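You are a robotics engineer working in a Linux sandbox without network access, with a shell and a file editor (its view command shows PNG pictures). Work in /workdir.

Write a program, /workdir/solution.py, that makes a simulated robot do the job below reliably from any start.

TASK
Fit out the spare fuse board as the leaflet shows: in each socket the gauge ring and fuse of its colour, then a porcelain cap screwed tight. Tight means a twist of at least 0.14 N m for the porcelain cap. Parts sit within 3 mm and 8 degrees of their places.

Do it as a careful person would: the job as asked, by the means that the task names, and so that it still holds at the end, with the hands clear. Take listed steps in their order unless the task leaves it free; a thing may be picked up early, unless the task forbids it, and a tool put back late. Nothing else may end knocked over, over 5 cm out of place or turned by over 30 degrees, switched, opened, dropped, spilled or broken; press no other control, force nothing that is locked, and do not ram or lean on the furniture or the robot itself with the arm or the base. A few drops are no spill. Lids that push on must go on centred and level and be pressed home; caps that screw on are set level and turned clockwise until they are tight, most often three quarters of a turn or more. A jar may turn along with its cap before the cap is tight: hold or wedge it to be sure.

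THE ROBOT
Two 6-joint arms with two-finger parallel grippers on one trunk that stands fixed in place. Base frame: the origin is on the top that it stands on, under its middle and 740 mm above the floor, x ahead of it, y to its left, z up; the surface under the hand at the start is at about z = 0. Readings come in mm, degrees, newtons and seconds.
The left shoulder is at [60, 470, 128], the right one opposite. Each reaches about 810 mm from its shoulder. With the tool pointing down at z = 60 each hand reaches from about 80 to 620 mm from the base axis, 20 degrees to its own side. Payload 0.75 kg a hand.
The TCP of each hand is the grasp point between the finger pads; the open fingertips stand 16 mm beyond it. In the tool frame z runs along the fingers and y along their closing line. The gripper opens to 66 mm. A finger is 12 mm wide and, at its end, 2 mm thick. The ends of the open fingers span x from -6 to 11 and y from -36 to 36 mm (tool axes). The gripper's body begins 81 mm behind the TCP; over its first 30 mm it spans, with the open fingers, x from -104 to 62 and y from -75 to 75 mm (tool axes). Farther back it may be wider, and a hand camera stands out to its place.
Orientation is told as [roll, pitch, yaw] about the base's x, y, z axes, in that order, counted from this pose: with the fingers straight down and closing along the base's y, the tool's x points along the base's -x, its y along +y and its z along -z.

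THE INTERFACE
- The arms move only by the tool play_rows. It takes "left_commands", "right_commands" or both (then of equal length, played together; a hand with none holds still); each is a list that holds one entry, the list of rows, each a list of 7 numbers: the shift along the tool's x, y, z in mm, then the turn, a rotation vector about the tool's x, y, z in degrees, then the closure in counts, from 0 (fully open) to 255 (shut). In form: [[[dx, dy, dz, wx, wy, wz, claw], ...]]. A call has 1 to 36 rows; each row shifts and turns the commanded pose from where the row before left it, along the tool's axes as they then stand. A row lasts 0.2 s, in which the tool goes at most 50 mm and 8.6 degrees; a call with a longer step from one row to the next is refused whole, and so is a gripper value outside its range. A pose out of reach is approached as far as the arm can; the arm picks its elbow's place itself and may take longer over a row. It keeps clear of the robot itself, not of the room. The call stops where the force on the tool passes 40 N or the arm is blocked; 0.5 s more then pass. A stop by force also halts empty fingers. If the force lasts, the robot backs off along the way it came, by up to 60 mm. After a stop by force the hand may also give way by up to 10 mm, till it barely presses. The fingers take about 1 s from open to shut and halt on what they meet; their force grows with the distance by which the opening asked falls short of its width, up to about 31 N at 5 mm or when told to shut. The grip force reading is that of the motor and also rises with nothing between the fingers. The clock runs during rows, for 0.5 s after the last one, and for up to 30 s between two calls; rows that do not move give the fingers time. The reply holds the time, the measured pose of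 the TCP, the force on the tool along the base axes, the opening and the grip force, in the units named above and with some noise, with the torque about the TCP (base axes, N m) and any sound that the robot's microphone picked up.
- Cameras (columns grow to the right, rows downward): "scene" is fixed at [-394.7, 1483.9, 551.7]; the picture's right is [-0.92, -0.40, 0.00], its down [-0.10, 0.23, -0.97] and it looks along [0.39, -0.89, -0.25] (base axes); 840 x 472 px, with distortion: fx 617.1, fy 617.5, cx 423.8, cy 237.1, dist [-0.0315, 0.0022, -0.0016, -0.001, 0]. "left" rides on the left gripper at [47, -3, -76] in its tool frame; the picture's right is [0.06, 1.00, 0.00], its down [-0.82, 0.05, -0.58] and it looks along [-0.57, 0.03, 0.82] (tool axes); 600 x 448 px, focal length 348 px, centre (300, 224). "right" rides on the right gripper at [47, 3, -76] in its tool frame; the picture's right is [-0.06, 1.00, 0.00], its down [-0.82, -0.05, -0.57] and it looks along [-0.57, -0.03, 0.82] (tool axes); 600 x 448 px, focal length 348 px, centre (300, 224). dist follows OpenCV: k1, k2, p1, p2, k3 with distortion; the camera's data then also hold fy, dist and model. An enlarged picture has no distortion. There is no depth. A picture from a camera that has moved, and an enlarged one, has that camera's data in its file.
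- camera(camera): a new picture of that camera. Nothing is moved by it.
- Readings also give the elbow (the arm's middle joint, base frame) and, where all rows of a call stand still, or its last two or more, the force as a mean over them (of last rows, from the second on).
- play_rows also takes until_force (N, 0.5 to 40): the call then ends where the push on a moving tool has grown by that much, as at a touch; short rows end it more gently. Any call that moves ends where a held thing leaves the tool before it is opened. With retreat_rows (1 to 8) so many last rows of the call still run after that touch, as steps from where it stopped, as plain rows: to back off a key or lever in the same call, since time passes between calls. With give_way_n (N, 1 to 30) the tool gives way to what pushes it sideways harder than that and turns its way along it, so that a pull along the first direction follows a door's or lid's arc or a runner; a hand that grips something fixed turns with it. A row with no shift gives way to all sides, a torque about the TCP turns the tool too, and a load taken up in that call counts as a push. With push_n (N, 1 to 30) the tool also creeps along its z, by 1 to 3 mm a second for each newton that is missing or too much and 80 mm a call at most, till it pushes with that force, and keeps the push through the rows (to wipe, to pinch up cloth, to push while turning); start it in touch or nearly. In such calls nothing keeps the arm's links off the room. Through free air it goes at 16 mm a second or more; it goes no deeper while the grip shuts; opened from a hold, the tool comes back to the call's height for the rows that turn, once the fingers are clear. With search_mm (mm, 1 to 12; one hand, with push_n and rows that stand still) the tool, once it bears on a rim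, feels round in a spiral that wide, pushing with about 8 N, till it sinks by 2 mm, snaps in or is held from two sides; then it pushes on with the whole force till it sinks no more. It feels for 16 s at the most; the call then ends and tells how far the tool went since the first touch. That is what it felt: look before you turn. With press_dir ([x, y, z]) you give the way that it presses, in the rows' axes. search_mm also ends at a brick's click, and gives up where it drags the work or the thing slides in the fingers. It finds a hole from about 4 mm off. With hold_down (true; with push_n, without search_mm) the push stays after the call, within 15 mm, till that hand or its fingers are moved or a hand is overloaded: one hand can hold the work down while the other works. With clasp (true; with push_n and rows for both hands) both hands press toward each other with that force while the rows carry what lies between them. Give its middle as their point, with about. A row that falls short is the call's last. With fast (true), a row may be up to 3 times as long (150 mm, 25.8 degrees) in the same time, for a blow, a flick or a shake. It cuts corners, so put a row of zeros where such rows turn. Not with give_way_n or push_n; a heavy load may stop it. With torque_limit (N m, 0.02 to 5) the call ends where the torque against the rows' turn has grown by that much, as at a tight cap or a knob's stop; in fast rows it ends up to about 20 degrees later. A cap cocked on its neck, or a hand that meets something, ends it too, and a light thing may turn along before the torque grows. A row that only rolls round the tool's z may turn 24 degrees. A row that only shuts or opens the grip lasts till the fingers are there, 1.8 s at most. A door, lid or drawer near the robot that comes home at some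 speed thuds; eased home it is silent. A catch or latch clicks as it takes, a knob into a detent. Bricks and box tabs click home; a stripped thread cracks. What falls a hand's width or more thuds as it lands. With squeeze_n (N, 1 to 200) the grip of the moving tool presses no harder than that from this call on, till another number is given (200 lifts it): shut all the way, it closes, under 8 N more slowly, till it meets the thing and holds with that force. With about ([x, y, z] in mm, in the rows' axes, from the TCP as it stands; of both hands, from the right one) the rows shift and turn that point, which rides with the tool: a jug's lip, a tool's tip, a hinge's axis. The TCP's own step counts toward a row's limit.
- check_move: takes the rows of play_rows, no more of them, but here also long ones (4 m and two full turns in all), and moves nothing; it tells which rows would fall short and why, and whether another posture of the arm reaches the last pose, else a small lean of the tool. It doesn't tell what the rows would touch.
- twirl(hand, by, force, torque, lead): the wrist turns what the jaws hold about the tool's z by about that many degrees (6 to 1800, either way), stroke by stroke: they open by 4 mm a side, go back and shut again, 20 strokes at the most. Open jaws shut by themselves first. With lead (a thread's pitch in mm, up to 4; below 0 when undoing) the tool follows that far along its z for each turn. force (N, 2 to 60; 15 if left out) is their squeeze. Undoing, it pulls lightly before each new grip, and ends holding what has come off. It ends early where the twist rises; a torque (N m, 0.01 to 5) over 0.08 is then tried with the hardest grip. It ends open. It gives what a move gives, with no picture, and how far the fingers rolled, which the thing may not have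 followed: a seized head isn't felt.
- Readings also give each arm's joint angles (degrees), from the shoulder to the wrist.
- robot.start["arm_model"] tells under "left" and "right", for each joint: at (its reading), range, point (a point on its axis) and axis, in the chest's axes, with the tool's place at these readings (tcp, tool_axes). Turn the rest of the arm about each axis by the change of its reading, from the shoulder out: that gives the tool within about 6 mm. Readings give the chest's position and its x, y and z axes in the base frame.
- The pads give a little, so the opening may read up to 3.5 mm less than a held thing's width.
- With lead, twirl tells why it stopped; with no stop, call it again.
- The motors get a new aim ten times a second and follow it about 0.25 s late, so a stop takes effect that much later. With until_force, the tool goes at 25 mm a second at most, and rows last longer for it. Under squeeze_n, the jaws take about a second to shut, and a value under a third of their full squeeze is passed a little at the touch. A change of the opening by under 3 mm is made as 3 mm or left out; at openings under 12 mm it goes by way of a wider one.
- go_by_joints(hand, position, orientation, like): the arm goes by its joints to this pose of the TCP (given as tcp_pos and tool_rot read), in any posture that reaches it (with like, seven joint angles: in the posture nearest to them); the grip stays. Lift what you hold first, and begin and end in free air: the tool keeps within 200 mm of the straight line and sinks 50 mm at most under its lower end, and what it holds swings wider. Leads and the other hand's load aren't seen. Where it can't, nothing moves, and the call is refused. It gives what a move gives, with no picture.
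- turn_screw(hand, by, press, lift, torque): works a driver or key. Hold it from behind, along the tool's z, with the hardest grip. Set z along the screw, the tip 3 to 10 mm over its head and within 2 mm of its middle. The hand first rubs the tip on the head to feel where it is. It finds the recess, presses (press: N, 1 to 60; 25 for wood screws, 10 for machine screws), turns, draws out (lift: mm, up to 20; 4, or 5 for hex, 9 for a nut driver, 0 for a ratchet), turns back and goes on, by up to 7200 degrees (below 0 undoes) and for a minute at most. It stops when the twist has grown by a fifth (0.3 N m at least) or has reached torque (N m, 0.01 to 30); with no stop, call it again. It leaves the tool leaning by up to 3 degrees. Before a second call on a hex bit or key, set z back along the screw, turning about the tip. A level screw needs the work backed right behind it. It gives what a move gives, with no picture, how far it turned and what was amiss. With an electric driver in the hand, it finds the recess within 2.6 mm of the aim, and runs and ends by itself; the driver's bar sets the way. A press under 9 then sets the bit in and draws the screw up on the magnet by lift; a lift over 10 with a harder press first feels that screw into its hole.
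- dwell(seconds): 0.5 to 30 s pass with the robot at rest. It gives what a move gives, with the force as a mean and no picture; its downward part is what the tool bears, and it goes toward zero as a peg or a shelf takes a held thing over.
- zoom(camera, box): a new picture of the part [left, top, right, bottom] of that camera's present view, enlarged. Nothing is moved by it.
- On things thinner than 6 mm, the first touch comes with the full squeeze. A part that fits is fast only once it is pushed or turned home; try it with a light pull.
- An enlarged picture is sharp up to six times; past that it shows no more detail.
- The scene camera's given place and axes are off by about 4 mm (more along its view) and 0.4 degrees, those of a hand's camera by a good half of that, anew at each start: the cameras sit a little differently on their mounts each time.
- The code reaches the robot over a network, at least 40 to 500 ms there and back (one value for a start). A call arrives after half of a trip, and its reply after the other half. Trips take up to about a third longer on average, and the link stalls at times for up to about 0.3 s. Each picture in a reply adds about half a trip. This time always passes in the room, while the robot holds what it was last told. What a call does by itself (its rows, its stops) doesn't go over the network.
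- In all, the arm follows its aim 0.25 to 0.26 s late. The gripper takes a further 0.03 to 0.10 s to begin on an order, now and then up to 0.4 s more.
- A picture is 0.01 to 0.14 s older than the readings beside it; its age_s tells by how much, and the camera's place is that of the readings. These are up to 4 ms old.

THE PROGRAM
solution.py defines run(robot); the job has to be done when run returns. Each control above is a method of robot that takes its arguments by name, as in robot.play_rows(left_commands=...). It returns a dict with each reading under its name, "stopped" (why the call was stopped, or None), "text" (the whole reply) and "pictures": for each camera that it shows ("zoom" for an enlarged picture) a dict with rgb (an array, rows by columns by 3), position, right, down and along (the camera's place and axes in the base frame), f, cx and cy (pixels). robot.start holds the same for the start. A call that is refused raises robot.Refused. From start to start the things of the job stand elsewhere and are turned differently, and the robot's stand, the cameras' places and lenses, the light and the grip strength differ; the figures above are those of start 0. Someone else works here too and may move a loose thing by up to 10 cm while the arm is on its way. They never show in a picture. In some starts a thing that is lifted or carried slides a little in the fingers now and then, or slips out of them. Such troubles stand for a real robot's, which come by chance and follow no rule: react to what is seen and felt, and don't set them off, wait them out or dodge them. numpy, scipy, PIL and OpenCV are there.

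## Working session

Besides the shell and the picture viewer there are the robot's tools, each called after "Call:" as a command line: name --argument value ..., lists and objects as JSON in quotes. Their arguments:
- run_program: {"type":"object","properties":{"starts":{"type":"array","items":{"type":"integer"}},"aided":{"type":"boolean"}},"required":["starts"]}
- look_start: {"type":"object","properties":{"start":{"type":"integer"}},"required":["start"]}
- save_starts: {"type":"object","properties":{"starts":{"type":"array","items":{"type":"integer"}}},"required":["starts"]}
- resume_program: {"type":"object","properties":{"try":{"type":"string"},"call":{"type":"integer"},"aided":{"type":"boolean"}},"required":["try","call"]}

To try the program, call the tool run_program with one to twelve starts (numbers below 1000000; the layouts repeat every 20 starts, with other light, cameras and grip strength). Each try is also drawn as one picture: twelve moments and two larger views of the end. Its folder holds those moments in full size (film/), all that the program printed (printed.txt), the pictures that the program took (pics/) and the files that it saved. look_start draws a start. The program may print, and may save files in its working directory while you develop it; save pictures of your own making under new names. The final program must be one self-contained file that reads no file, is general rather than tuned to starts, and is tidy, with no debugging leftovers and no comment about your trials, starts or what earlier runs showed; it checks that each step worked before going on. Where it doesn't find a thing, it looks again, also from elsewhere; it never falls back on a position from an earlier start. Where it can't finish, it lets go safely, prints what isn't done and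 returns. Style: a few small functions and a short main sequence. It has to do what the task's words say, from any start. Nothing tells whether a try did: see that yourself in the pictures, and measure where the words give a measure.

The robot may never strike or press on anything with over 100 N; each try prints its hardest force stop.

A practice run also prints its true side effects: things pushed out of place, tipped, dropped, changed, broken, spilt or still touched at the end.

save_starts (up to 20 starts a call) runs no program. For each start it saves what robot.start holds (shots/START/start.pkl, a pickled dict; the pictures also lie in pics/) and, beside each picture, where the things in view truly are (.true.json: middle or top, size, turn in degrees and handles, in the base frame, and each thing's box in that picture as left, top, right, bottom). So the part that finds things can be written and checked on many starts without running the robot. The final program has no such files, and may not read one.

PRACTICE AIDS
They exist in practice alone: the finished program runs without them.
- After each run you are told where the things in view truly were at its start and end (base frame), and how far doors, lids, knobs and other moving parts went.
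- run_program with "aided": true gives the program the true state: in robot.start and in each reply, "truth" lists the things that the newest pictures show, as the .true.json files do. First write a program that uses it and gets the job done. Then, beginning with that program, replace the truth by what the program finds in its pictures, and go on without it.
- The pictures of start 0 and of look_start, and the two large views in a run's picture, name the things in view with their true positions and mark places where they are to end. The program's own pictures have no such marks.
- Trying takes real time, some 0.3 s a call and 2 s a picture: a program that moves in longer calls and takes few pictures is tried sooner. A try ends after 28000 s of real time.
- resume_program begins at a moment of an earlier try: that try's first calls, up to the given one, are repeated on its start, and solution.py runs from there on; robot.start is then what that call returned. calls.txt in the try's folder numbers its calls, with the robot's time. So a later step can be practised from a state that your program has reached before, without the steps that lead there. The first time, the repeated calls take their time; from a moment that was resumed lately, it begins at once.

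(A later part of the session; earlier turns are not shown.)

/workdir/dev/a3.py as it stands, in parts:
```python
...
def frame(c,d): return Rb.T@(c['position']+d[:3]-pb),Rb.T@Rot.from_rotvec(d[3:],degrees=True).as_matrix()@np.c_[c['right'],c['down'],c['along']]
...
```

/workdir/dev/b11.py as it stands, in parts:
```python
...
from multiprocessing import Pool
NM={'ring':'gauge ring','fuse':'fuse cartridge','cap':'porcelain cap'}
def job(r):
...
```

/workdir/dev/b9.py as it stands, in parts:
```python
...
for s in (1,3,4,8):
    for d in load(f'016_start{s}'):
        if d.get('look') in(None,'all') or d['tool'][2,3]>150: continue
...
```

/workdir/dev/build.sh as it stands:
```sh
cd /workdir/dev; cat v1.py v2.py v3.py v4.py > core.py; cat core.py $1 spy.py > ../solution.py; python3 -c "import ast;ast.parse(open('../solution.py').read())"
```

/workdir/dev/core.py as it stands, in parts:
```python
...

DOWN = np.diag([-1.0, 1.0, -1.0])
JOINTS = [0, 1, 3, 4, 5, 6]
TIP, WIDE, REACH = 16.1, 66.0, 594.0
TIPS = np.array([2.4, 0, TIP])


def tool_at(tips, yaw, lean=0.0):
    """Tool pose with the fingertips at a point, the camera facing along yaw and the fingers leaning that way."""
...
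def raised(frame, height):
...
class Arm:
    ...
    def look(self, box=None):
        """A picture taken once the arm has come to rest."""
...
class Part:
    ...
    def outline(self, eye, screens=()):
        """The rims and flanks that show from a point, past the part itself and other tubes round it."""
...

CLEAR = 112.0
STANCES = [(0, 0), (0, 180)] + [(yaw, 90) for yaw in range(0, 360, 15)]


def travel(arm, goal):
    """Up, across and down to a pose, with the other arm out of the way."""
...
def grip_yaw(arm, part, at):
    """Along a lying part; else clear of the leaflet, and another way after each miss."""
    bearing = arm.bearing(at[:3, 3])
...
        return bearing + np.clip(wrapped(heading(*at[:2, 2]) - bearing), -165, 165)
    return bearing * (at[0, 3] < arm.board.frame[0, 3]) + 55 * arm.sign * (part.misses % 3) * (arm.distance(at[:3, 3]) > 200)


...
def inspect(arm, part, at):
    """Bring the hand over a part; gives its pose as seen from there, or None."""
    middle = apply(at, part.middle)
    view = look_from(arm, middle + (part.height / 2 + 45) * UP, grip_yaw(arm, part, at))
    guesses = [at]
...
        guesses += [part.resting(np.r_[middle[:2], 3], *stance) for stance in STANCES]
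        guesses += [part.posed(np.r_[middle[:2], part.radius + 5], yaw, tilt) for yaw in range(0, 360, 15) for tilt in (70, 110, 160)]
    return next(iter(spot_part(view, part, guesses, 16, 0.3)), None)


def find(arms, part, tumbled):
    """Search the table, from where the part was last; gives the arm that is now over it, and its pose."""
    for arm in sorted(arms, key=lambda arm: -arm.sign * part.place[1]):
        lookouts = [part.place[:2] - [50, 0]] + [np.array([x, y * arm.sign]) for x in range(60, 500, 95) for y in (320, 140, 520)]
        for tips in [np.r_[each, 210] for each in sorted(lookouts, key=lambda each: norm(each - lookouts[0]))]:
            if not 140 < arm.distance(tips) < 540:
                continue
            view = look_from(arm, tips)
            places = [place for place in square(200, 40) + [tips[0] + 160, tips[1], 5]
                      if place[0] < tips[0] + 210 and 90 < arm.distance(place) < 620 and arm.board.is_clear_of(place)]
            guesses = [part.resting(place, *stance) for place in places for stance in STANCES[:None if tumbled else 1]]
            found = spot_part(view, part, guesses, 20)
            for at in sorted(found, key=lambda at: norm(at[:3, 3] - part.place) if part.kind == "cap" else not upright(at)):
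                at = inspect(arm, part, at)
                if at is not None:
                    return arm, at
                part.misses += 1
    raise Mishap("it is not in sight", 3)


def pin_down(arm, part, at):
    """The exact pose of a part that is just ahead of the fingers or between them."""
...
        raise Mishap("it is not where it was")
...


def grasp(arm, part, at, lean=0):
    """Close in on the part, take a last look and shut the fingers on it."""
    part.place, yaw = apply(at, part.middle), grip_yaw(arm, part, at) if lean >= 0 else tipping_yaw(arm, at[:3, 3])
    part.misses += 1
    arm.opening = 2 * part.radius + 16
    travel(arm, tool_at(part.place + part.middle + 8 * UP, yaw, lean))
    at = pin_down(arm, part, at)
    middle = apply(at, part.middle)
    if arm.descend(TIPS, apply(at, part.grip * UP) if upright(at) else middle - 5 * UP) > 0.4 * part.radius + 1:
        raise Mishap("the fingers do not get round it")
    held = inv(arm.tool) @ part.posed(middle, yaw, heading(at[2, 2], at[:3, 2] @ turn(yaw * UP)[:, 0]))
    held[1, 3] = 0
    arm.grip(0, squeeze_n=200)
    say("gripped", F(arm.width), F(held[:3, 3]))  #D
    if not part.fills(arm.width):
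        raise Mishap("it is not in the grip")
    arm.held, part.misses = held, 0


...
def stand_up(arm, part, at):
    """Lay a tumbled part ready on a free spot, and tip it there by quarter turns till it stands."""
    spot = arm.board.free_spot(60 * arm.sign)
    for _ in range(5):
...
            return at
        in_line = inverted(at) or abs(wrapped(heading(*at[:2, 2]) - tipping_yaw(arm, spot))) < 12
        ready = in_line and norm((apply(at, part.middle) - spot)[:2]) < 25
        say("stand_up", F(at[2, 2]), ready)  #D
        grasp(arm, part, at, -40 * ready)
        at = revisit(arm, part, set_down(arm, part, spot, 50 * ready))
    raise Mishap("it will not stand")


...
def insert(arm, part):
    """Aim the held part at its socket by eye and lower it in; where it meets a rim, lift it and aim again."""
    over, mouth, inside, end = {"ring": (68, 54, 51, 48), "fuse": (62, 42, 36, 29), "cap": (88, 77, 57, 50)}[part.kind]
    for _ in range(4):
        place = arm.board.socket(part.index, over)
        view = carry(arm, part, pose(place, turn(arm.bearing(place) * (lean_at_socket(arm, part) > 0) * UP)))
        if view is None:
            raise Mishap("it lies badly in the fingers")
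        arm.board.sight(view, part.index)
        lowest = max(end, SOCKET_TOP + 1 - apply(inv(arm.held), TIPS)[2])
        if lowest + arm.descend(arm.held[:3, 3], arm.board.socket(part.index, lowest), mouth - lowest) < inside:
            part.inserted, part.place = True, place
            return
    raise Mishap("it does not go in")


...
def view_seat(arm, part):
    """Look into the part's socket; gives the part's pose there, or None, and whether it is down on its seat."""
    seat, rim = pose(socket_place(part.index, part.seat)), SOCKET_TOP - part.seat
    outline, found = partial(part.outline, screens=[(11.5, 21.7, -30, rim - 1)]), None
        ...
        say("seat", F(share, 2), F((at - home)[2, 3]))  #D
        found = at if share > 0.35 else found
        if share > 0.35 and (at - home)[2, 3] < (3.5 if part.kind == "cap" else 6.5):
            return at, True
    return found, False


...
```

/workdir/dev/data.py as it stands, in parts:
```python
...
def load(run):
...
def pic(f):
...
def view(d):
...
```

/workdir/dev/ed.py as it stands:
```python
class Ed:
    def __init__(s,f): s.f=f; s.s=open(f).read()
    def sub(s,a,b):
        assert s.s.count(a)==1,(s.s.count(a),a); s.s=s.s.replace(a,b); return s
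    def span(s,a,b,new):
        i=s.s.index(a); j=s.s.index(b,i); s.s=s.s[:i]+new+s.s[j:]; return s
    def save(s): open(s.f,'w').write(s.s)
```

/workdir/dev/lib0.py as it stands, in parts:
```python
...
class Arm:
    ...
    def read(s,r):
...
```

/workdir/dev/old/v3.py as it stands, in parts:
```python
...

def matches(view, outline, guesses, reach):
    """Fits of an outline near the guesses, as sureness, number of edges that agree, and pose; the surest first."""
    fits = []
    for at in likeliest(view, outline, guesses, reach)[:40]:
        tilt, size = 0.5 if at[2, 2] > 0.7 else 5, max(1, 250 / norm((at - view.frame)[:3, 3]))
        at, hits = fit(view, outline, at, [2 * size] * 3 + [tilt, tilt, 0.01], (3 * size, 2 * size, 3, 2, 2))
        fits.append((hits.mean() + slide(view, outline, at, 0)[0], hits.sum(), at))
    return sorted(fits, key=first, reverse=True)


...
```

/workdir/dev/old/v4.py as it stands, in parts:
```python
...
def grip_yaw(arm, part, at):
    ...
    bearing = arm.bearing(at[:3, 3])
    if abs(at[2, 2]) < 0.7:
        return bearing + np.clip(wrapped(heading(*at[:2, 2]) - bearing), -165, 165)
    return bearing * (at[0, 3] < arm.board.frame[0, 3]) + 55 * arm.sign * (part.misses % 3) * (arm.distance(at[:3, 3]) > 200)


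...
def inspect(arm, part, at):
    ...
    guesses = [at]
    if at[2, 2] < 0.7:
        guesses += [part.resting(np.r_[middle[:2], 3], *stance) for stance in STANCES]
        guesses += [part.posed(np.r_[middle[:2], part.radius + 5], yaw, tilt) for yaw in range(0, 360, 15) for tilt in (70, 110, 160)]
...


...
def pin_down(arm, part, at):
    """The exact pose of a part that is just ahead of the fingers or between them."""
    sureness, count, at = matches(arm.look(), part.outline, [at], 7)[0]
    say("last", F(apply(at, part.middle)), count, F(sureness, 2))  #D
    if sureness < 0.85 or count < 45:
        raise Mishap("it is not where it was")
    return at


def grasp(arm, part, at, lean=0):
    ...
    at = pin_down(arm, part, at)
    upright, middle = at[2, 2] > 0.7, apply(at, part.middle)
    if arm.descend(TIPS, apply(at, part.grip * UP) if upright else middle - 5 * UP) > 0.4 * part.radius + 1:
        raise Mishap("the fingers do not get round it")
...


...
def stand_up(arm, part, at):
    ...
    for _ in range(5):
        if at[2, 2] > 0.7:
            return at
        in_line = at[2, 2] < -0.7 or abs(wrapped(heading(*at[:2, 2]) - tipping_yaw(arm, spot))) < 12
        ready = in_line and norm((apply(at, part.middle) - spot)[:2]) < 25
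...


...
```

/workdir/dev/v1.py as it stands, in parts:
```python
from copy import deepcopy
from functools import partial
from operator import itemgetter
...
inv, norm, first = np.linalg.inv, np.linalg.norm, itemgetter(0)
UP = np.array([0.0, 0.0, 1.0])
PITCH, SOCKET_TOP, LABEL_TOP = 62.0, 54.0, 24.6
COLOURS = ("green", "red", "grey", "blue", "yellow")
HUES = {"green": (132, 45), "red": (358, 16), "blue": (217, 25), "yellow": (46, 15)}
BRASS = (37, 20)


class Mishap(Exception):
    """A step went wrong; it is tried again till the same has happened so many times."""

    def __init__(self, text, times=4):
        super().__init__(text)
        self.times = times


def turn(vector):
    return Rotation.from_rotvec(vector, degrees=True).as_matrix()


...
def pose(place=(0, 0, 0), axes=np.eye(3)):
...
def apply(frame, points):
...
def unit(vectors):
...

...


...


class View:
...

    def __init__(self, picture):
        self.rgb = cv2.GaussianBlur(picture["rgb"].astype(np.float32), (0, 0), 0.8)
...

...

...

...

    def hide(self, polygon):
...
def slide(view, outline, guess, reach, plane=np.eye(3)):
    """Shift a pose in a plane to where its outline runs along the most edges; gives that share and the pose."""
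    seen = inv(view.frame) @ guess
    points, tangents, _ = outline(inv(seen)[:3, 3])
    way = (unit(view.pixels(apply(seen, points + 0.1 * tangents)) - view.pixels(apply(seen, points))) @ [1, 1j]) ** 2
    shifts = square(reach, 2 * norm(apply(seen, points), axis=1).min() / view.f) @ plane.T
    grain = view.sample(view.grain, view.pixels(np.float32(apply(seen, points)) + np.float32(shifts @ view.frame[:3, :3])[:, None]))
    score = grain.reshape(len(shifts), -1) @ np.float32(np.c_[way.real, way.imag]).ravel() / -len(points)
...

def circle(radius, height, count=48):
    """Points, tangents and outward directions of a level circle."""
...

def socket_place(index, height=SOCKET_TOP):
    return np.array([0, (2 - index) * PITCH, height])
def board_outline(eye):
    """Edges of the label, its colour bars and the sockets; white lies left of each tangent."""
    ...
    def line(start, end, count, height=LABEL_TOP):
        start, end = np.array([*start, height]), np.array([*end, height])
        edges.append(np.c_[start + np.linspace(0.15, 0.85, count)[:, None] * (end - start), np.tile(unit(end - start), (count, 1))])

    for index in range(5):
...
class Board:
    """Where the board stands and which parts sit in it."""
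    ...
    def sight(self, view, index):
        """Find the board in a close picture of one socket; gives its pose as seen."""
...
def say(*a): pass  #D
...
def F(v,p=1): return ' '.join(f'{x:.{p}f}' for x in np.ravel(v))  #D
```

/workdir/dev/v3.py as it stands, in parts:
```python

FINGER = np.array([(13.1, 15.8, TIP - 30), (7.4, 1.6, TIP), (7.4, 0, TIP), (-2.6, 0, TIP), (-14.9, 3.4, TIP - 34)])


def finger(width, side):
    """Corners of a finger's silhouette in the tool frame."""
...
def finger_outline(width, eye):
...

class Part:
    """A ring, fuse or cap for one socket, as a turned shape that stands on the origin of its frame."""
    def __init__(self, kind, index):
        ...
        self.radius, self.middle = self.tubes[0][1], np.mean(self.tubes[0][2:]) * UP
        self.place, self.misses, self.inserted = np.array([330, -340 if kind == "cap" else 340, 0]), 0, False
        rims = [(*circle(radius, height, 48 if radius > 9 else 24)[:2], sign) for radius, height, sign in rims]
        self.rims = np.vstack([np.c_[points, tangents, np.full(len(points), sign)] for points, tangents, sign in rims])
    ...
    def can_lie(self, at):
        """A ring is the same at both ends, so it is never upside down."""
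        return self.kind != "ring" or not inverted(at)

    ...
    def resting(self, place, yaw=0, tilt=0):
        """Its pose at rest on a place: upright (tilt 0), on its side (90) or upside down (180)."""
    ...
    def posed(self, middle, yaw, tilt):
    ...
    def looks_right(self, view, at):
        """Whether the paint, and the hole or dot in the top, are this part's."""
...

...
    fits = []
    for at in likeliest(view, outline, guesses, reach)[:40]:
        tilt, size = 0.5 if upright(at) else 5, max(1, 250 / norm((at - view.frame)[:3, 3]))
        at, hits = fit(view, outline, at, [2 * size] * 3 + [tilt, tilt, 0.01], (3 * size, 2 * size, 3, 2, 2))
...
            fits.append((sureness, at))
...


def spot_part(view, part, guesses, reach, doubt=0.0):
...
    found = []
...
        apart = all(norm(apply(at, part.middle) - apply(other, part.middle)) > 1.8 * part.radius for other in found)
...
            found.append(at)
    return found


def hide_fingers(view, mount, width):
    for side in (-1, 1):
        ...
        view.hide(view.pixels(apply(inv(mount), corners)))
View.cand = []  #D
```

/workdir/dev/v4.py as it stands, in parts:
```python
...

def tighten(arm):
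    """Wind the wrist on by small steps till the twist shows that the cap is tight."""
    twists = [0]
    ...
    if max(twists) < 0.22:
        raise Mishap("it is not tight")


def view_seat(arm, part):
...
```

```bash
cd /workdir/dev; python3 - <<'E'
from ed import Ed
Ed('v3.py').sub('''def matches(view, outline, guesses, reach):
    """Fits of an outline near the guesses, as sureness, number of edges that agree, and pose; the surest first."""
''','''def matches(view, outline, guesses, reach, doubt=0.0):
    """Poses near the guesses in which an outline fits, the surest first; doubt tells against tumbled ones."""
''').sub('''        fits.append((hits.mean() + slide(view, outline, at, 0)[0], hits.sum(), at))
    return sorted(fits, key=first, reverse=True)
''','''        sureness = hits.mean() + slide(view, outline, at, 0)[0] - doubt * (not upright(at))
        if sureness > 0.9 and hits.sum() > 45:
            fits.append((sureness, at))
    view.su = {at.tobytes(): s for s, at in fits}  #D
    return [at for _, at in sorted(fits, key=first, reverse=True)]
''').sub('0.5 if at[2, 2] > 0.7 else 5','0.5 if upright(at) else 5').save()
s=open('v3.py').read()
a=s.index('def spot_part('); b=s.index('def hide_fingers')
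s=s[:a]+'''def spot_part(view, part, guesses, reach, doubt=0.0):
    """Separate poses near the guesses in which the picture shows this part, the surest first."""
    found = []
    for at in matches(view, part.outline, filter(part.can_lie, guesses), reach, doubt):
        apart = all(norm(apply(at, part.middle) - apply(other, part.middle)) > 1.8 * part.radius for other in found)
        if apart and part.looks_right(view, at):
            say("spot", F(apply(at, part.middle)), "tilt", F(np.degrees(np.arccos(at[2, 2].clip(-1, 1))), 0), F(view.su[at.tobytes()], 2))  #D
            found.append(at)
    return found


'''+s[b:]
open('v3.py','w').write(s)
Ed('v1.py').sub('''class View:
''','''def upright(frame):
    return frame[2, 2] > 0.7


def inverted(frame):
    return frame[2, 2] < -0.7


class View:
    """A picture with its camera's pose, the run of its edges, and the part of it that nothing hides."""

''').save()
Ed('v3.py').sub('self.kind != "ring" or at[2, 2] > -0.7','self.kind != "ring" or not inverted(at)').save()
Ed('v4.py').sub('''    sureness, count, at = matches(arm.look(), part.outline, [at], 7)[0]
    say("last", F(apply(at, part.middle)), count, F(sureness, 2))  #D
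    if sureness < 0.85 or count < 45:
        raise Mishap("it is not where it was")
    return at
''','''    found = matches(arm.look(), part.outline, [at], 7)
    if not found:
        raise Mishap("it is not where it was")
    return found[0]
''').sub('    if abs(at[2, 2]) < 0.7:\n','    if not upright(at) and not inverted(at):\n').sub('    if at[2, 2] < 0.7:\n','    if not upright(at):\n').sub('else at[2, 2] < 0.7)','else not upright(at))').sub('''    upright, middle = at[2, 2] > 0.7, apply(at, part.middle)
''','''    middle = apply(at, part.middle)
''').sub('if upright else middle','if upright(at) else middle').sub('        if at[2, 2] > 0.7:\n','        if upright(at):\n').sub('in_line = at[2, 2] < -0.7 or','in_line = inverted(at) or').save()
E
grep -n "0\.7" v3.py v4.py | cut -c1-110; sh build.sh
cat > b13.py <<'E'
# close looks of truly tumbled parts
from data import *
from core import *
import collections
NM={'ring':'gauge ring','fuse':'fuse cartridge','cap':'porcelain cap'}
def check(d,part,t):
    v=view(d); m=np.array(t['centre'])
    g=[part.resting(np.r_[m[:2],3],*s) for s in STANCES]+[part.posed(np.r_[m[:2],part.radius+5],y,t) for y in range(0,360,15) for t in (70,110,160)]
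    f=spot_part(v,part,g,16,0.3); a=np.degrees(np.arccos(f[0][2,2].clip(-1,1))) if f else -99
    return f"{d['n']}{part.kind[0]}:{t['tilt']}/{a:.0f}" if abs(a-t['tilt'])>12 or t['tilt']>150 else '.'
for s in (1,3,4,8):
    out=[]
    for d in load(f'016_start{s}'):
        if d.get('look') in(None,'all') or d['tool'][2,3]>120: continue
        c,k=d['look'].split(); part=Part(k,COLOURS.index(c) if k!='cap' else 0); tips=apply(d['tool'],TIPS)
        t=min([t for t in d['truth'] if t['name']==NM[k]],key=lambda t:norm(t['centre'][:2]-tips[:2]))
        if t['tilt']>20: out.append(check(d,part,t))
    print(s,*out)
E
OMP_NUM_THREADS=1 python3 b13.py;  OMP_NUM_THREADS=1 OPENBLAS_NUM_THREADS=1 python3 b12.py 021_start20 021_start29 021_start25 019_start16
```

```text
v3.py:31:            rims = [(4.5, 49, 0), (6, 48.8, 0), (10.7, 40, 1), (10.7, 21.5, -1), (10.6, 14, 0)]
v3.py:95:            paints = [(200 * colours(10.6, 30, 0.7) / (colours(10.6, 18, 0.7) + 1), 0.22),
v3.py:98:            paints = [(colours(self.radius, 9, 0.7), 0.35), (top, 0.22)]
1 35c:180/179 38c:180/180 60c:180/179 63c:180/180 83c:161/161 85c:161/162 . . . . 191f:90/-99 193f:90/-99
3 . . . .
4 34c:180/180 36c:180/178 . 59c:90/-99 79c:180/179 81c:180/178 153r:180/0 156r:180/0 . . . .
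8 . . . . . . . . . .
021_start20 22
021_start29 22
021_start25 24
019_start16 20 132r3:None
```

```bash
cd /workdir/dev; python3 - <<'E'
from data import *
from core import *
d=load('019_start16')[132]; print(d['said']); part=Part('ring',3); v=view(d); m=np.float64(d['said'][0].split()[1:4])
for z in (0,3,6,9):
    g=part.resting(np.r_[m[:2],z]); f=matches(v,part.outline,[g],16); print(z,slide(v,part.outline,g,16)[0],[(F(apply(a,part.middle)),v.su[a.tobytes()],part.looks_right(v,a)) for a in f])
Image.fromarray(np.hstack([pic(d)['rgb'][:300],pic(load('016_start4')[59])['rgb'][:300]])).save('m.png')
E
```

```text
['spot 249.4 440.0 12.3 tilt 0 0 0.02 False']
0 0.05706597 []
3 0.056463007 []
6 0.054119874 []
9 0.06403111 []
```

View /workdir/dev/m.png

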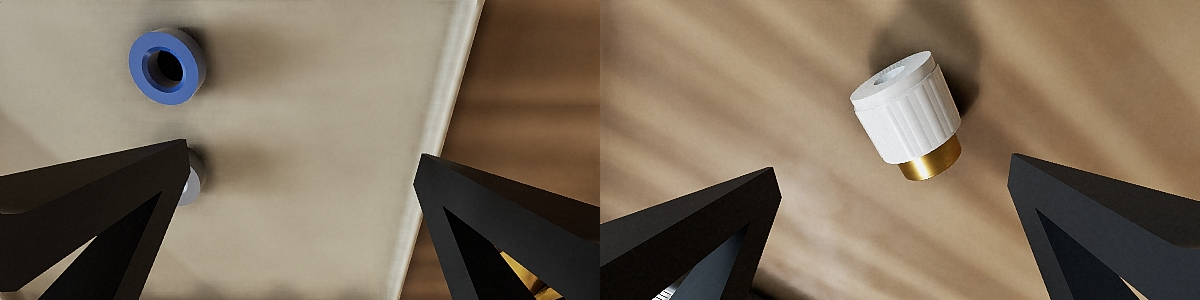

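```bash
cd /workdir/dev; python3 - <<'E'
from ed import Ed
Ed('v4.py').sub('guesses, 16, 0.3)','guesses, 16, 0.2 if part.kind == "cap" else 0.3)').save()
Ed('v1.py').sub('''    points, tangents, _ = outline(inv(seen)[:3, 3])
    way =''','''    points, tangents, _ = outline(inv(seen)[:3, 3])
    if len(points) < 8:
        return 0.0, guess
    way =''').save()
E
sh build.sh; cat > b14.py <<'E'
from data import *
from core import *
import collections
R=collections.defaultdict(list)
for r in ('021_start20','021_start22','021_start27','021_start29','019_start12','019_start16','020_start13'):
    L=load(r); part=None
    for d in L:
        S=d.get('said',[])
        if any(s.startswith('seat') for s in S) and part.kind!='cap':
            v=view(d); b=Board(); b.frame=d['board']; rest=deepcopy(v); part.hide(rest,b.frame@pose(socket_place(part.index,part.seat)),SOCKET_TOP-part.seat)
            try: at=b.sight(rest,part.index)
            except Mishap: at=None
            nxt=[Part('fuse' if part.kind=='ring' else 'cap',part.index)]+([Part('ring',{0:1,1:2,4:3,3:2}[part.index])] if part.kind=='ring' and part.index!=2 else [])
            for p in nxt if at is not None else []:
                home=at@pose(socket_place(p.index,p.seat)); o=partial(p.outline,screens=[(11.5,21.7,-30,SOCKET_TOP-p.seat-1)])
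                sh,a=max((slide(v,o,raised(home,h),3 if p.kind=='fuse' else 1.5) for h in range(-5,20)),key=first); R[p.kind].append((round(float(sh),2),int((a-home)[2,3])))
        for s in S:
            w=s.split()
            if w[0]=='=====': part=Part(w[1],int(w[2]))
for k in R: print(k,len(R[k]),sorted(R[k])[-6:])
E
OMP_NUM_THREADS=1 python3 b14.py
```

```text
fuse 35 [(0.37, -5), (0.37, -1), (0.37, 0), (0.38, -5), (0.39, -5), (0.39, -3)]
ring 28 [(0.49, 0), (0.5, -3), (0.5, 1), (0.51, 0), (0.51, 1), (0.53, 1)]
cap 35 [(0.39, -5), (0.39, -5), (0.39, -5), (0.4, -5), (0.4, -5), (0.42, -5)]
```

```bash
cd /workdir/dev; python3 - <<'E'
from data import *
ims=[]
for r in ('021_start20','019_start12','020_start13'):
    L=load(r); P=[d for d in L if any(s.startswith('seat') for s in d.get('said',[]))]
    ims.append(np.hstack([pic(P[1])['rgb'][:200],pic(P[4])['rgb'][:200]]))
Image.fromarray(np.vstack(ims)).save('m.png')
E
```

```text
(no output)
```

View /workdir/dev/m.png

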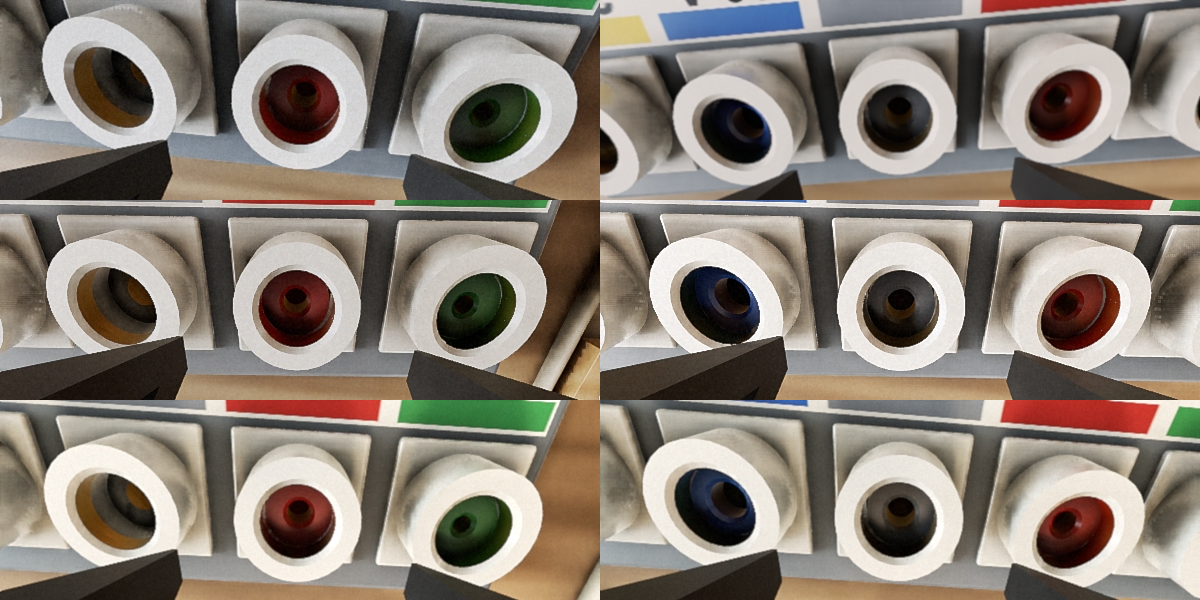

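```bash
cd /workdir/dev; python3 - <<'E'
from ed import Ed
Ed('v4.py').sub('''        found = at if share > 0.35 else found
        if share > 0.35 and (at - home)[2, 3] < (3.5 if part.kind == "cap" else 6.5):
            return at, True
''','''        if share > (0.35 if part.kind == "ring" else 0.48):
            found = at
            if (at - home)[2, 3] < (3.5 if part.kind == "cap" else 6.5):
                return at, True
''').sub('''    over, mouth, inside, end = {''','''    # Heights of the part's foot: for aiming, where it is first guided, where it is surely in, and where it is let go.
    over, mouth, inside, end = {''').sub('''CLEAR = 112.0
STANCES = [(0, 0), (0, 180)] + [(yaw, 90) for yaw in range(0, 360, 15)]


''','''# The job

''').save()
Ed('v2.py').sub('''DOWN = np.diag([-1.0, 1.0, -1.0])
JOINTS = [0, 1, 3, 4, 5, 6]
TIP, WIDE, REACH = 16.1, 66.0, 594.0
TIPS = np.array([2.4, 0, TIP])


''','''# The arms

''').save()
Ed('v3.py').sub('''FINGER = np.array([(13.1, 15.8, TIP - 30), (7.4, 1.6, TIP), (7.4, 0, TIP), (-2.6, 0, TIP), (-14.9, 3.4, TIP - 34)])


''','').sub('''class Part:''','''# The parts

class Part:''').save()
s=open('v3.py').read(); a=s.index('\n\ndef hide_fingers'); h=s[a:].replace('View.cand = []  #D\n','').replace('View.cand = []  #D',''); s=s[:a]
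s=s.replace('\n\n# The parts',h+'\n\n# The parts'); open('v3.py','w').write(s)
Ed('v1.py').sub('''from copy import deepcopy
''','''"""Fit out the spare fuse board: in each socket its gauge ring, its fuse and a cap screwed tight.

Things are found by laying their outlines on the edges in the hand cameras' pictures.
Lengths are in mm, angles in degrees, and poses are 4 x 4 matrices in the base frame.
"""
from copy import deepcopy
''').sub('''UP = np.array([0.0, 0.0, 1.0])
PITCH, SOCKET_TOP, LABEL_TOP = 62.0, 54.0, 24.6
COLOURS = ("green", "red", "grey", "blue", "yellow")
HUES = {"green": (132, 45), "red": (358, 16), "blue": (217, 25), "yellow": (46, 15)}
BRASS = (37, 20)
''','''UP = np.array([0.0, 0.0, 1.0])

PITCH, SOCKET_TOP, LABEL_TOP = 62.0, 54.0, 24.6
COLOURS = ("green", "red", "grey", "blue", "yellow")  # the leaflet's order, from the left
HUES = {"green": (132, 45), "red": (358, 16), "blue": (217, 25), "yellow": (46, 15)}
BRASS = (37, 20)
STANCES = [(0, 0), (0, 180)] + [(yaw, 90) for yaw in range(0, 360, 15)]  # yaw and tilt of a part at rest

DOWN = np.diag([-1.0, 1.0, -1.0])
JOINTS = [0, 1, 3, 4, 5, 6]
TIP, WIDE, REACH = 16.1, 66.0, 594.0  # fingertips past the TCP, full opening, shoulder to wrist at full stretch
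TIPS = np.array([2.4, 0, TIP])
FINGER = np.array([(13.1, 15.8, TIP - 30), (7.4, 1.6, TIP), (7.4, 0, TIP), (-2.6, 0, TIP), (-14.9, 3.4, TIP - 34)])
CLEAR = 112.0  # height of the fingertips on their way
''').sub('def turn(vector):','# Geometry\n\ndef turn(vector):').sub('class View:','# Seeing\n\nclass View:').sub('def socket_place(','# The board\n\ndef socket_place(').save()
E
cat > final.sh <<'E'
cd /workdir/dev; cat v1.py v2.py v3.py v4.py > core.py; grep -v '#D$' core.py > ../solution.py; python3 -c "import ast;ast.parse(open('../solution.py').read())"; grep -nE "say\(|keep\(|trace\(|F\(|dbg|\.su\b" ../solution.py; wc -l ../solution.py; awk 'length>140' ../solution.py | wc -l
E
sh final.sh; python3 -m pyflakes ../solution.py 2>&1 | head; python3 -m pycodestyle --max-line-length=145 ../solution.py 2>&1 | head -5; sed -n '/^def finger(/,/^class Part/p' ../solution.py; grep -n -B3 -A2 "^# The" ../solution.py | head -40
```

```text
933 ../solution.py
2
python3.13: No module named pyflakes
python3.13: No module named pycodestyle
def finger(width, side):
    """Corners of a finger's silhouette in the tool frame."""
    return (FINGER + [0, width / 2, 0]) * [1, side, 1]


def finger_outline(width, eye):
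    edges = np.vstack([np.c_[start + np.linspace(0.15, 0.85, count)[:, None] * (end - start), np.tile(unit(end - start) * side, (count, 1))]
                       for side in (-1, 1)
                       for start, end, count in zip(finger(width, side), finger(width, side)[1:], (12, 3, 12, 12))])
    return edges[:, :3], edges[:, 3:], -np.ones(len(edges))


def hide_fingers(view, mount, width):
    for side in (-1, 1):
        corners = finger(width, side)
        corners = np.vstack([corners[0] + [0, side * 200, 0], corners, 2.1 * corners[-1] - 1.1 * corners[-2]])
        corners = np.vstack([corners, corners[-1] + [0, side * 200, 0]])
        view.hide(view.pixels(apply(inv(mount), corners)))


# The parts

class Part:
182-    return out * radius + height * UP, np.cross(UP, out), out
183-
184-
185:# The board
186-
187-def socket_place(index, height=SOCKET_TOP):
--
280-        return at
281-
282-
283:# The arms
284-
285-def tool_at(tips, yaw, lean=0.0):
--
471-        view.hide(view.pixels(apply(inv(mount), corners)))
472-
473-
474:# The parts
475-
476-class Part:
--
581-    return found
582-
583-
584:# The job
585-
586-def travel(arm, goal):
```

```bash
cd /workdir/dev; python3 - <<'E'
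from ed import Ed
Ed('v4.py').sub('def tighten(arm):','def tighten(arm, part):').sub('        tighten(arm)\n','        tighten(arm, part)\n').sub('''        raise Mishap("it is not tight")
''','''        raise Mishap("it is not tight")
    print(f"{part}: tight at {max(twists):.2f} N m")
''').save()
Ed('v3.py').sub('''        self.place, self.misses, self.inserted = np.array([330, -340 if kind == "cap" else 340, 0]), 0, False
''','''        self.place = np.array([330, -340 if kind == "cap" else 340, 0])  # where the search for it begins
        self.misses, self.inserted = 0, False
''').sub('''    edges = np.vstack([np.c_[start + np.linspace(0.15, 0.85, count)[:, None] * (end - start), np.tile(unit(end - start) * side, (count, 1))]
                       for side in (-1, 1)
''','''    edges = np.vstack([segment(start, end, count) * np.repeat([1, side], 3) for side in (-1, 1)
''').save()
Ed('v1.py').sub('''        start, end = np.array([*start, height]), np.array([*end, height])
        edges.append(np.c_[start + np.linspace(0.15, 0.85, count)[:, None] * (end - start), np.tile(unit(end - start), (count, 1))])
''','''        edges.append(segment(np.r_[start, height], np.r_[end, height], count))
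''').sub('''def circle(''','''def segment(start, end, count):
    """Points and tangents of a straight edge."""
    return np.c_[start + np.linspace(0.15, 0.85, count)[:, None] * (end - start), np.tile(unit(end - start), (count, 1))]


def circle(''').save()
E
sh final.sh; awk 'length>140' ../solution.py; cat old/v?.py > /tmp/oldcore.py; python3 - <<'E'
import sys; sys.path[:0]=['/tmp','/workdir']
import numpy as np, oldcore as o, solution as s
e=np.array([-50,20,200.])
print([np.abs(a-b).max() for a,b in zip(o.board_outline(e),s.board_outline(e))],[np.abs(a-b).max() for a,b in zip(o.finger_outline(50,e),s.finger_outline(50,e))])
E
rm -rf /workdir/__pycache__
```

```text
938 ../solution.py
2
                edges += [[radius * np.cos(around), radius * np.sin(around), height, *UP, 0] for height in np.arange(bottom + 2, top - 1, 2)]
        share, at = max((slide(view, outline, raised(home, height), 3 if part.kind == "fuse" else 1.5) for height in range(-5, 20)), key=first)
[np.float64(0.0), np.float64(0.0), np.float64(0.0)] [np.float64(0.0), np.float64(0.0), np.float64(0.0)]
```

```bash
cd /workdir/dev; python3 - <<'E'
from ed import Ed
Ed('v3.py').sub('''                edges += [[radius * np.cos(around), radius * np.sin(around), height, *UP, 0] for height in np.arange(bottom + 2, top - 1, 2)]
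''','''                edges += [[radius * np.cos(around), radius * np.sin(around), z, *UP, 0] for z in np.arange(bottom + 2, top - 1, 2)]
''').save()
Ed('v4.py').sub('raised(home, height), 3 if part.kind == "fuse" else 1.5) for height in range','raised(home, z), 3 if part.kind == "fuse" else 1.5) for z in range').save()
E
sh final.sh; cp v?.py old/
```

```text
938 ../solution.py
0
```

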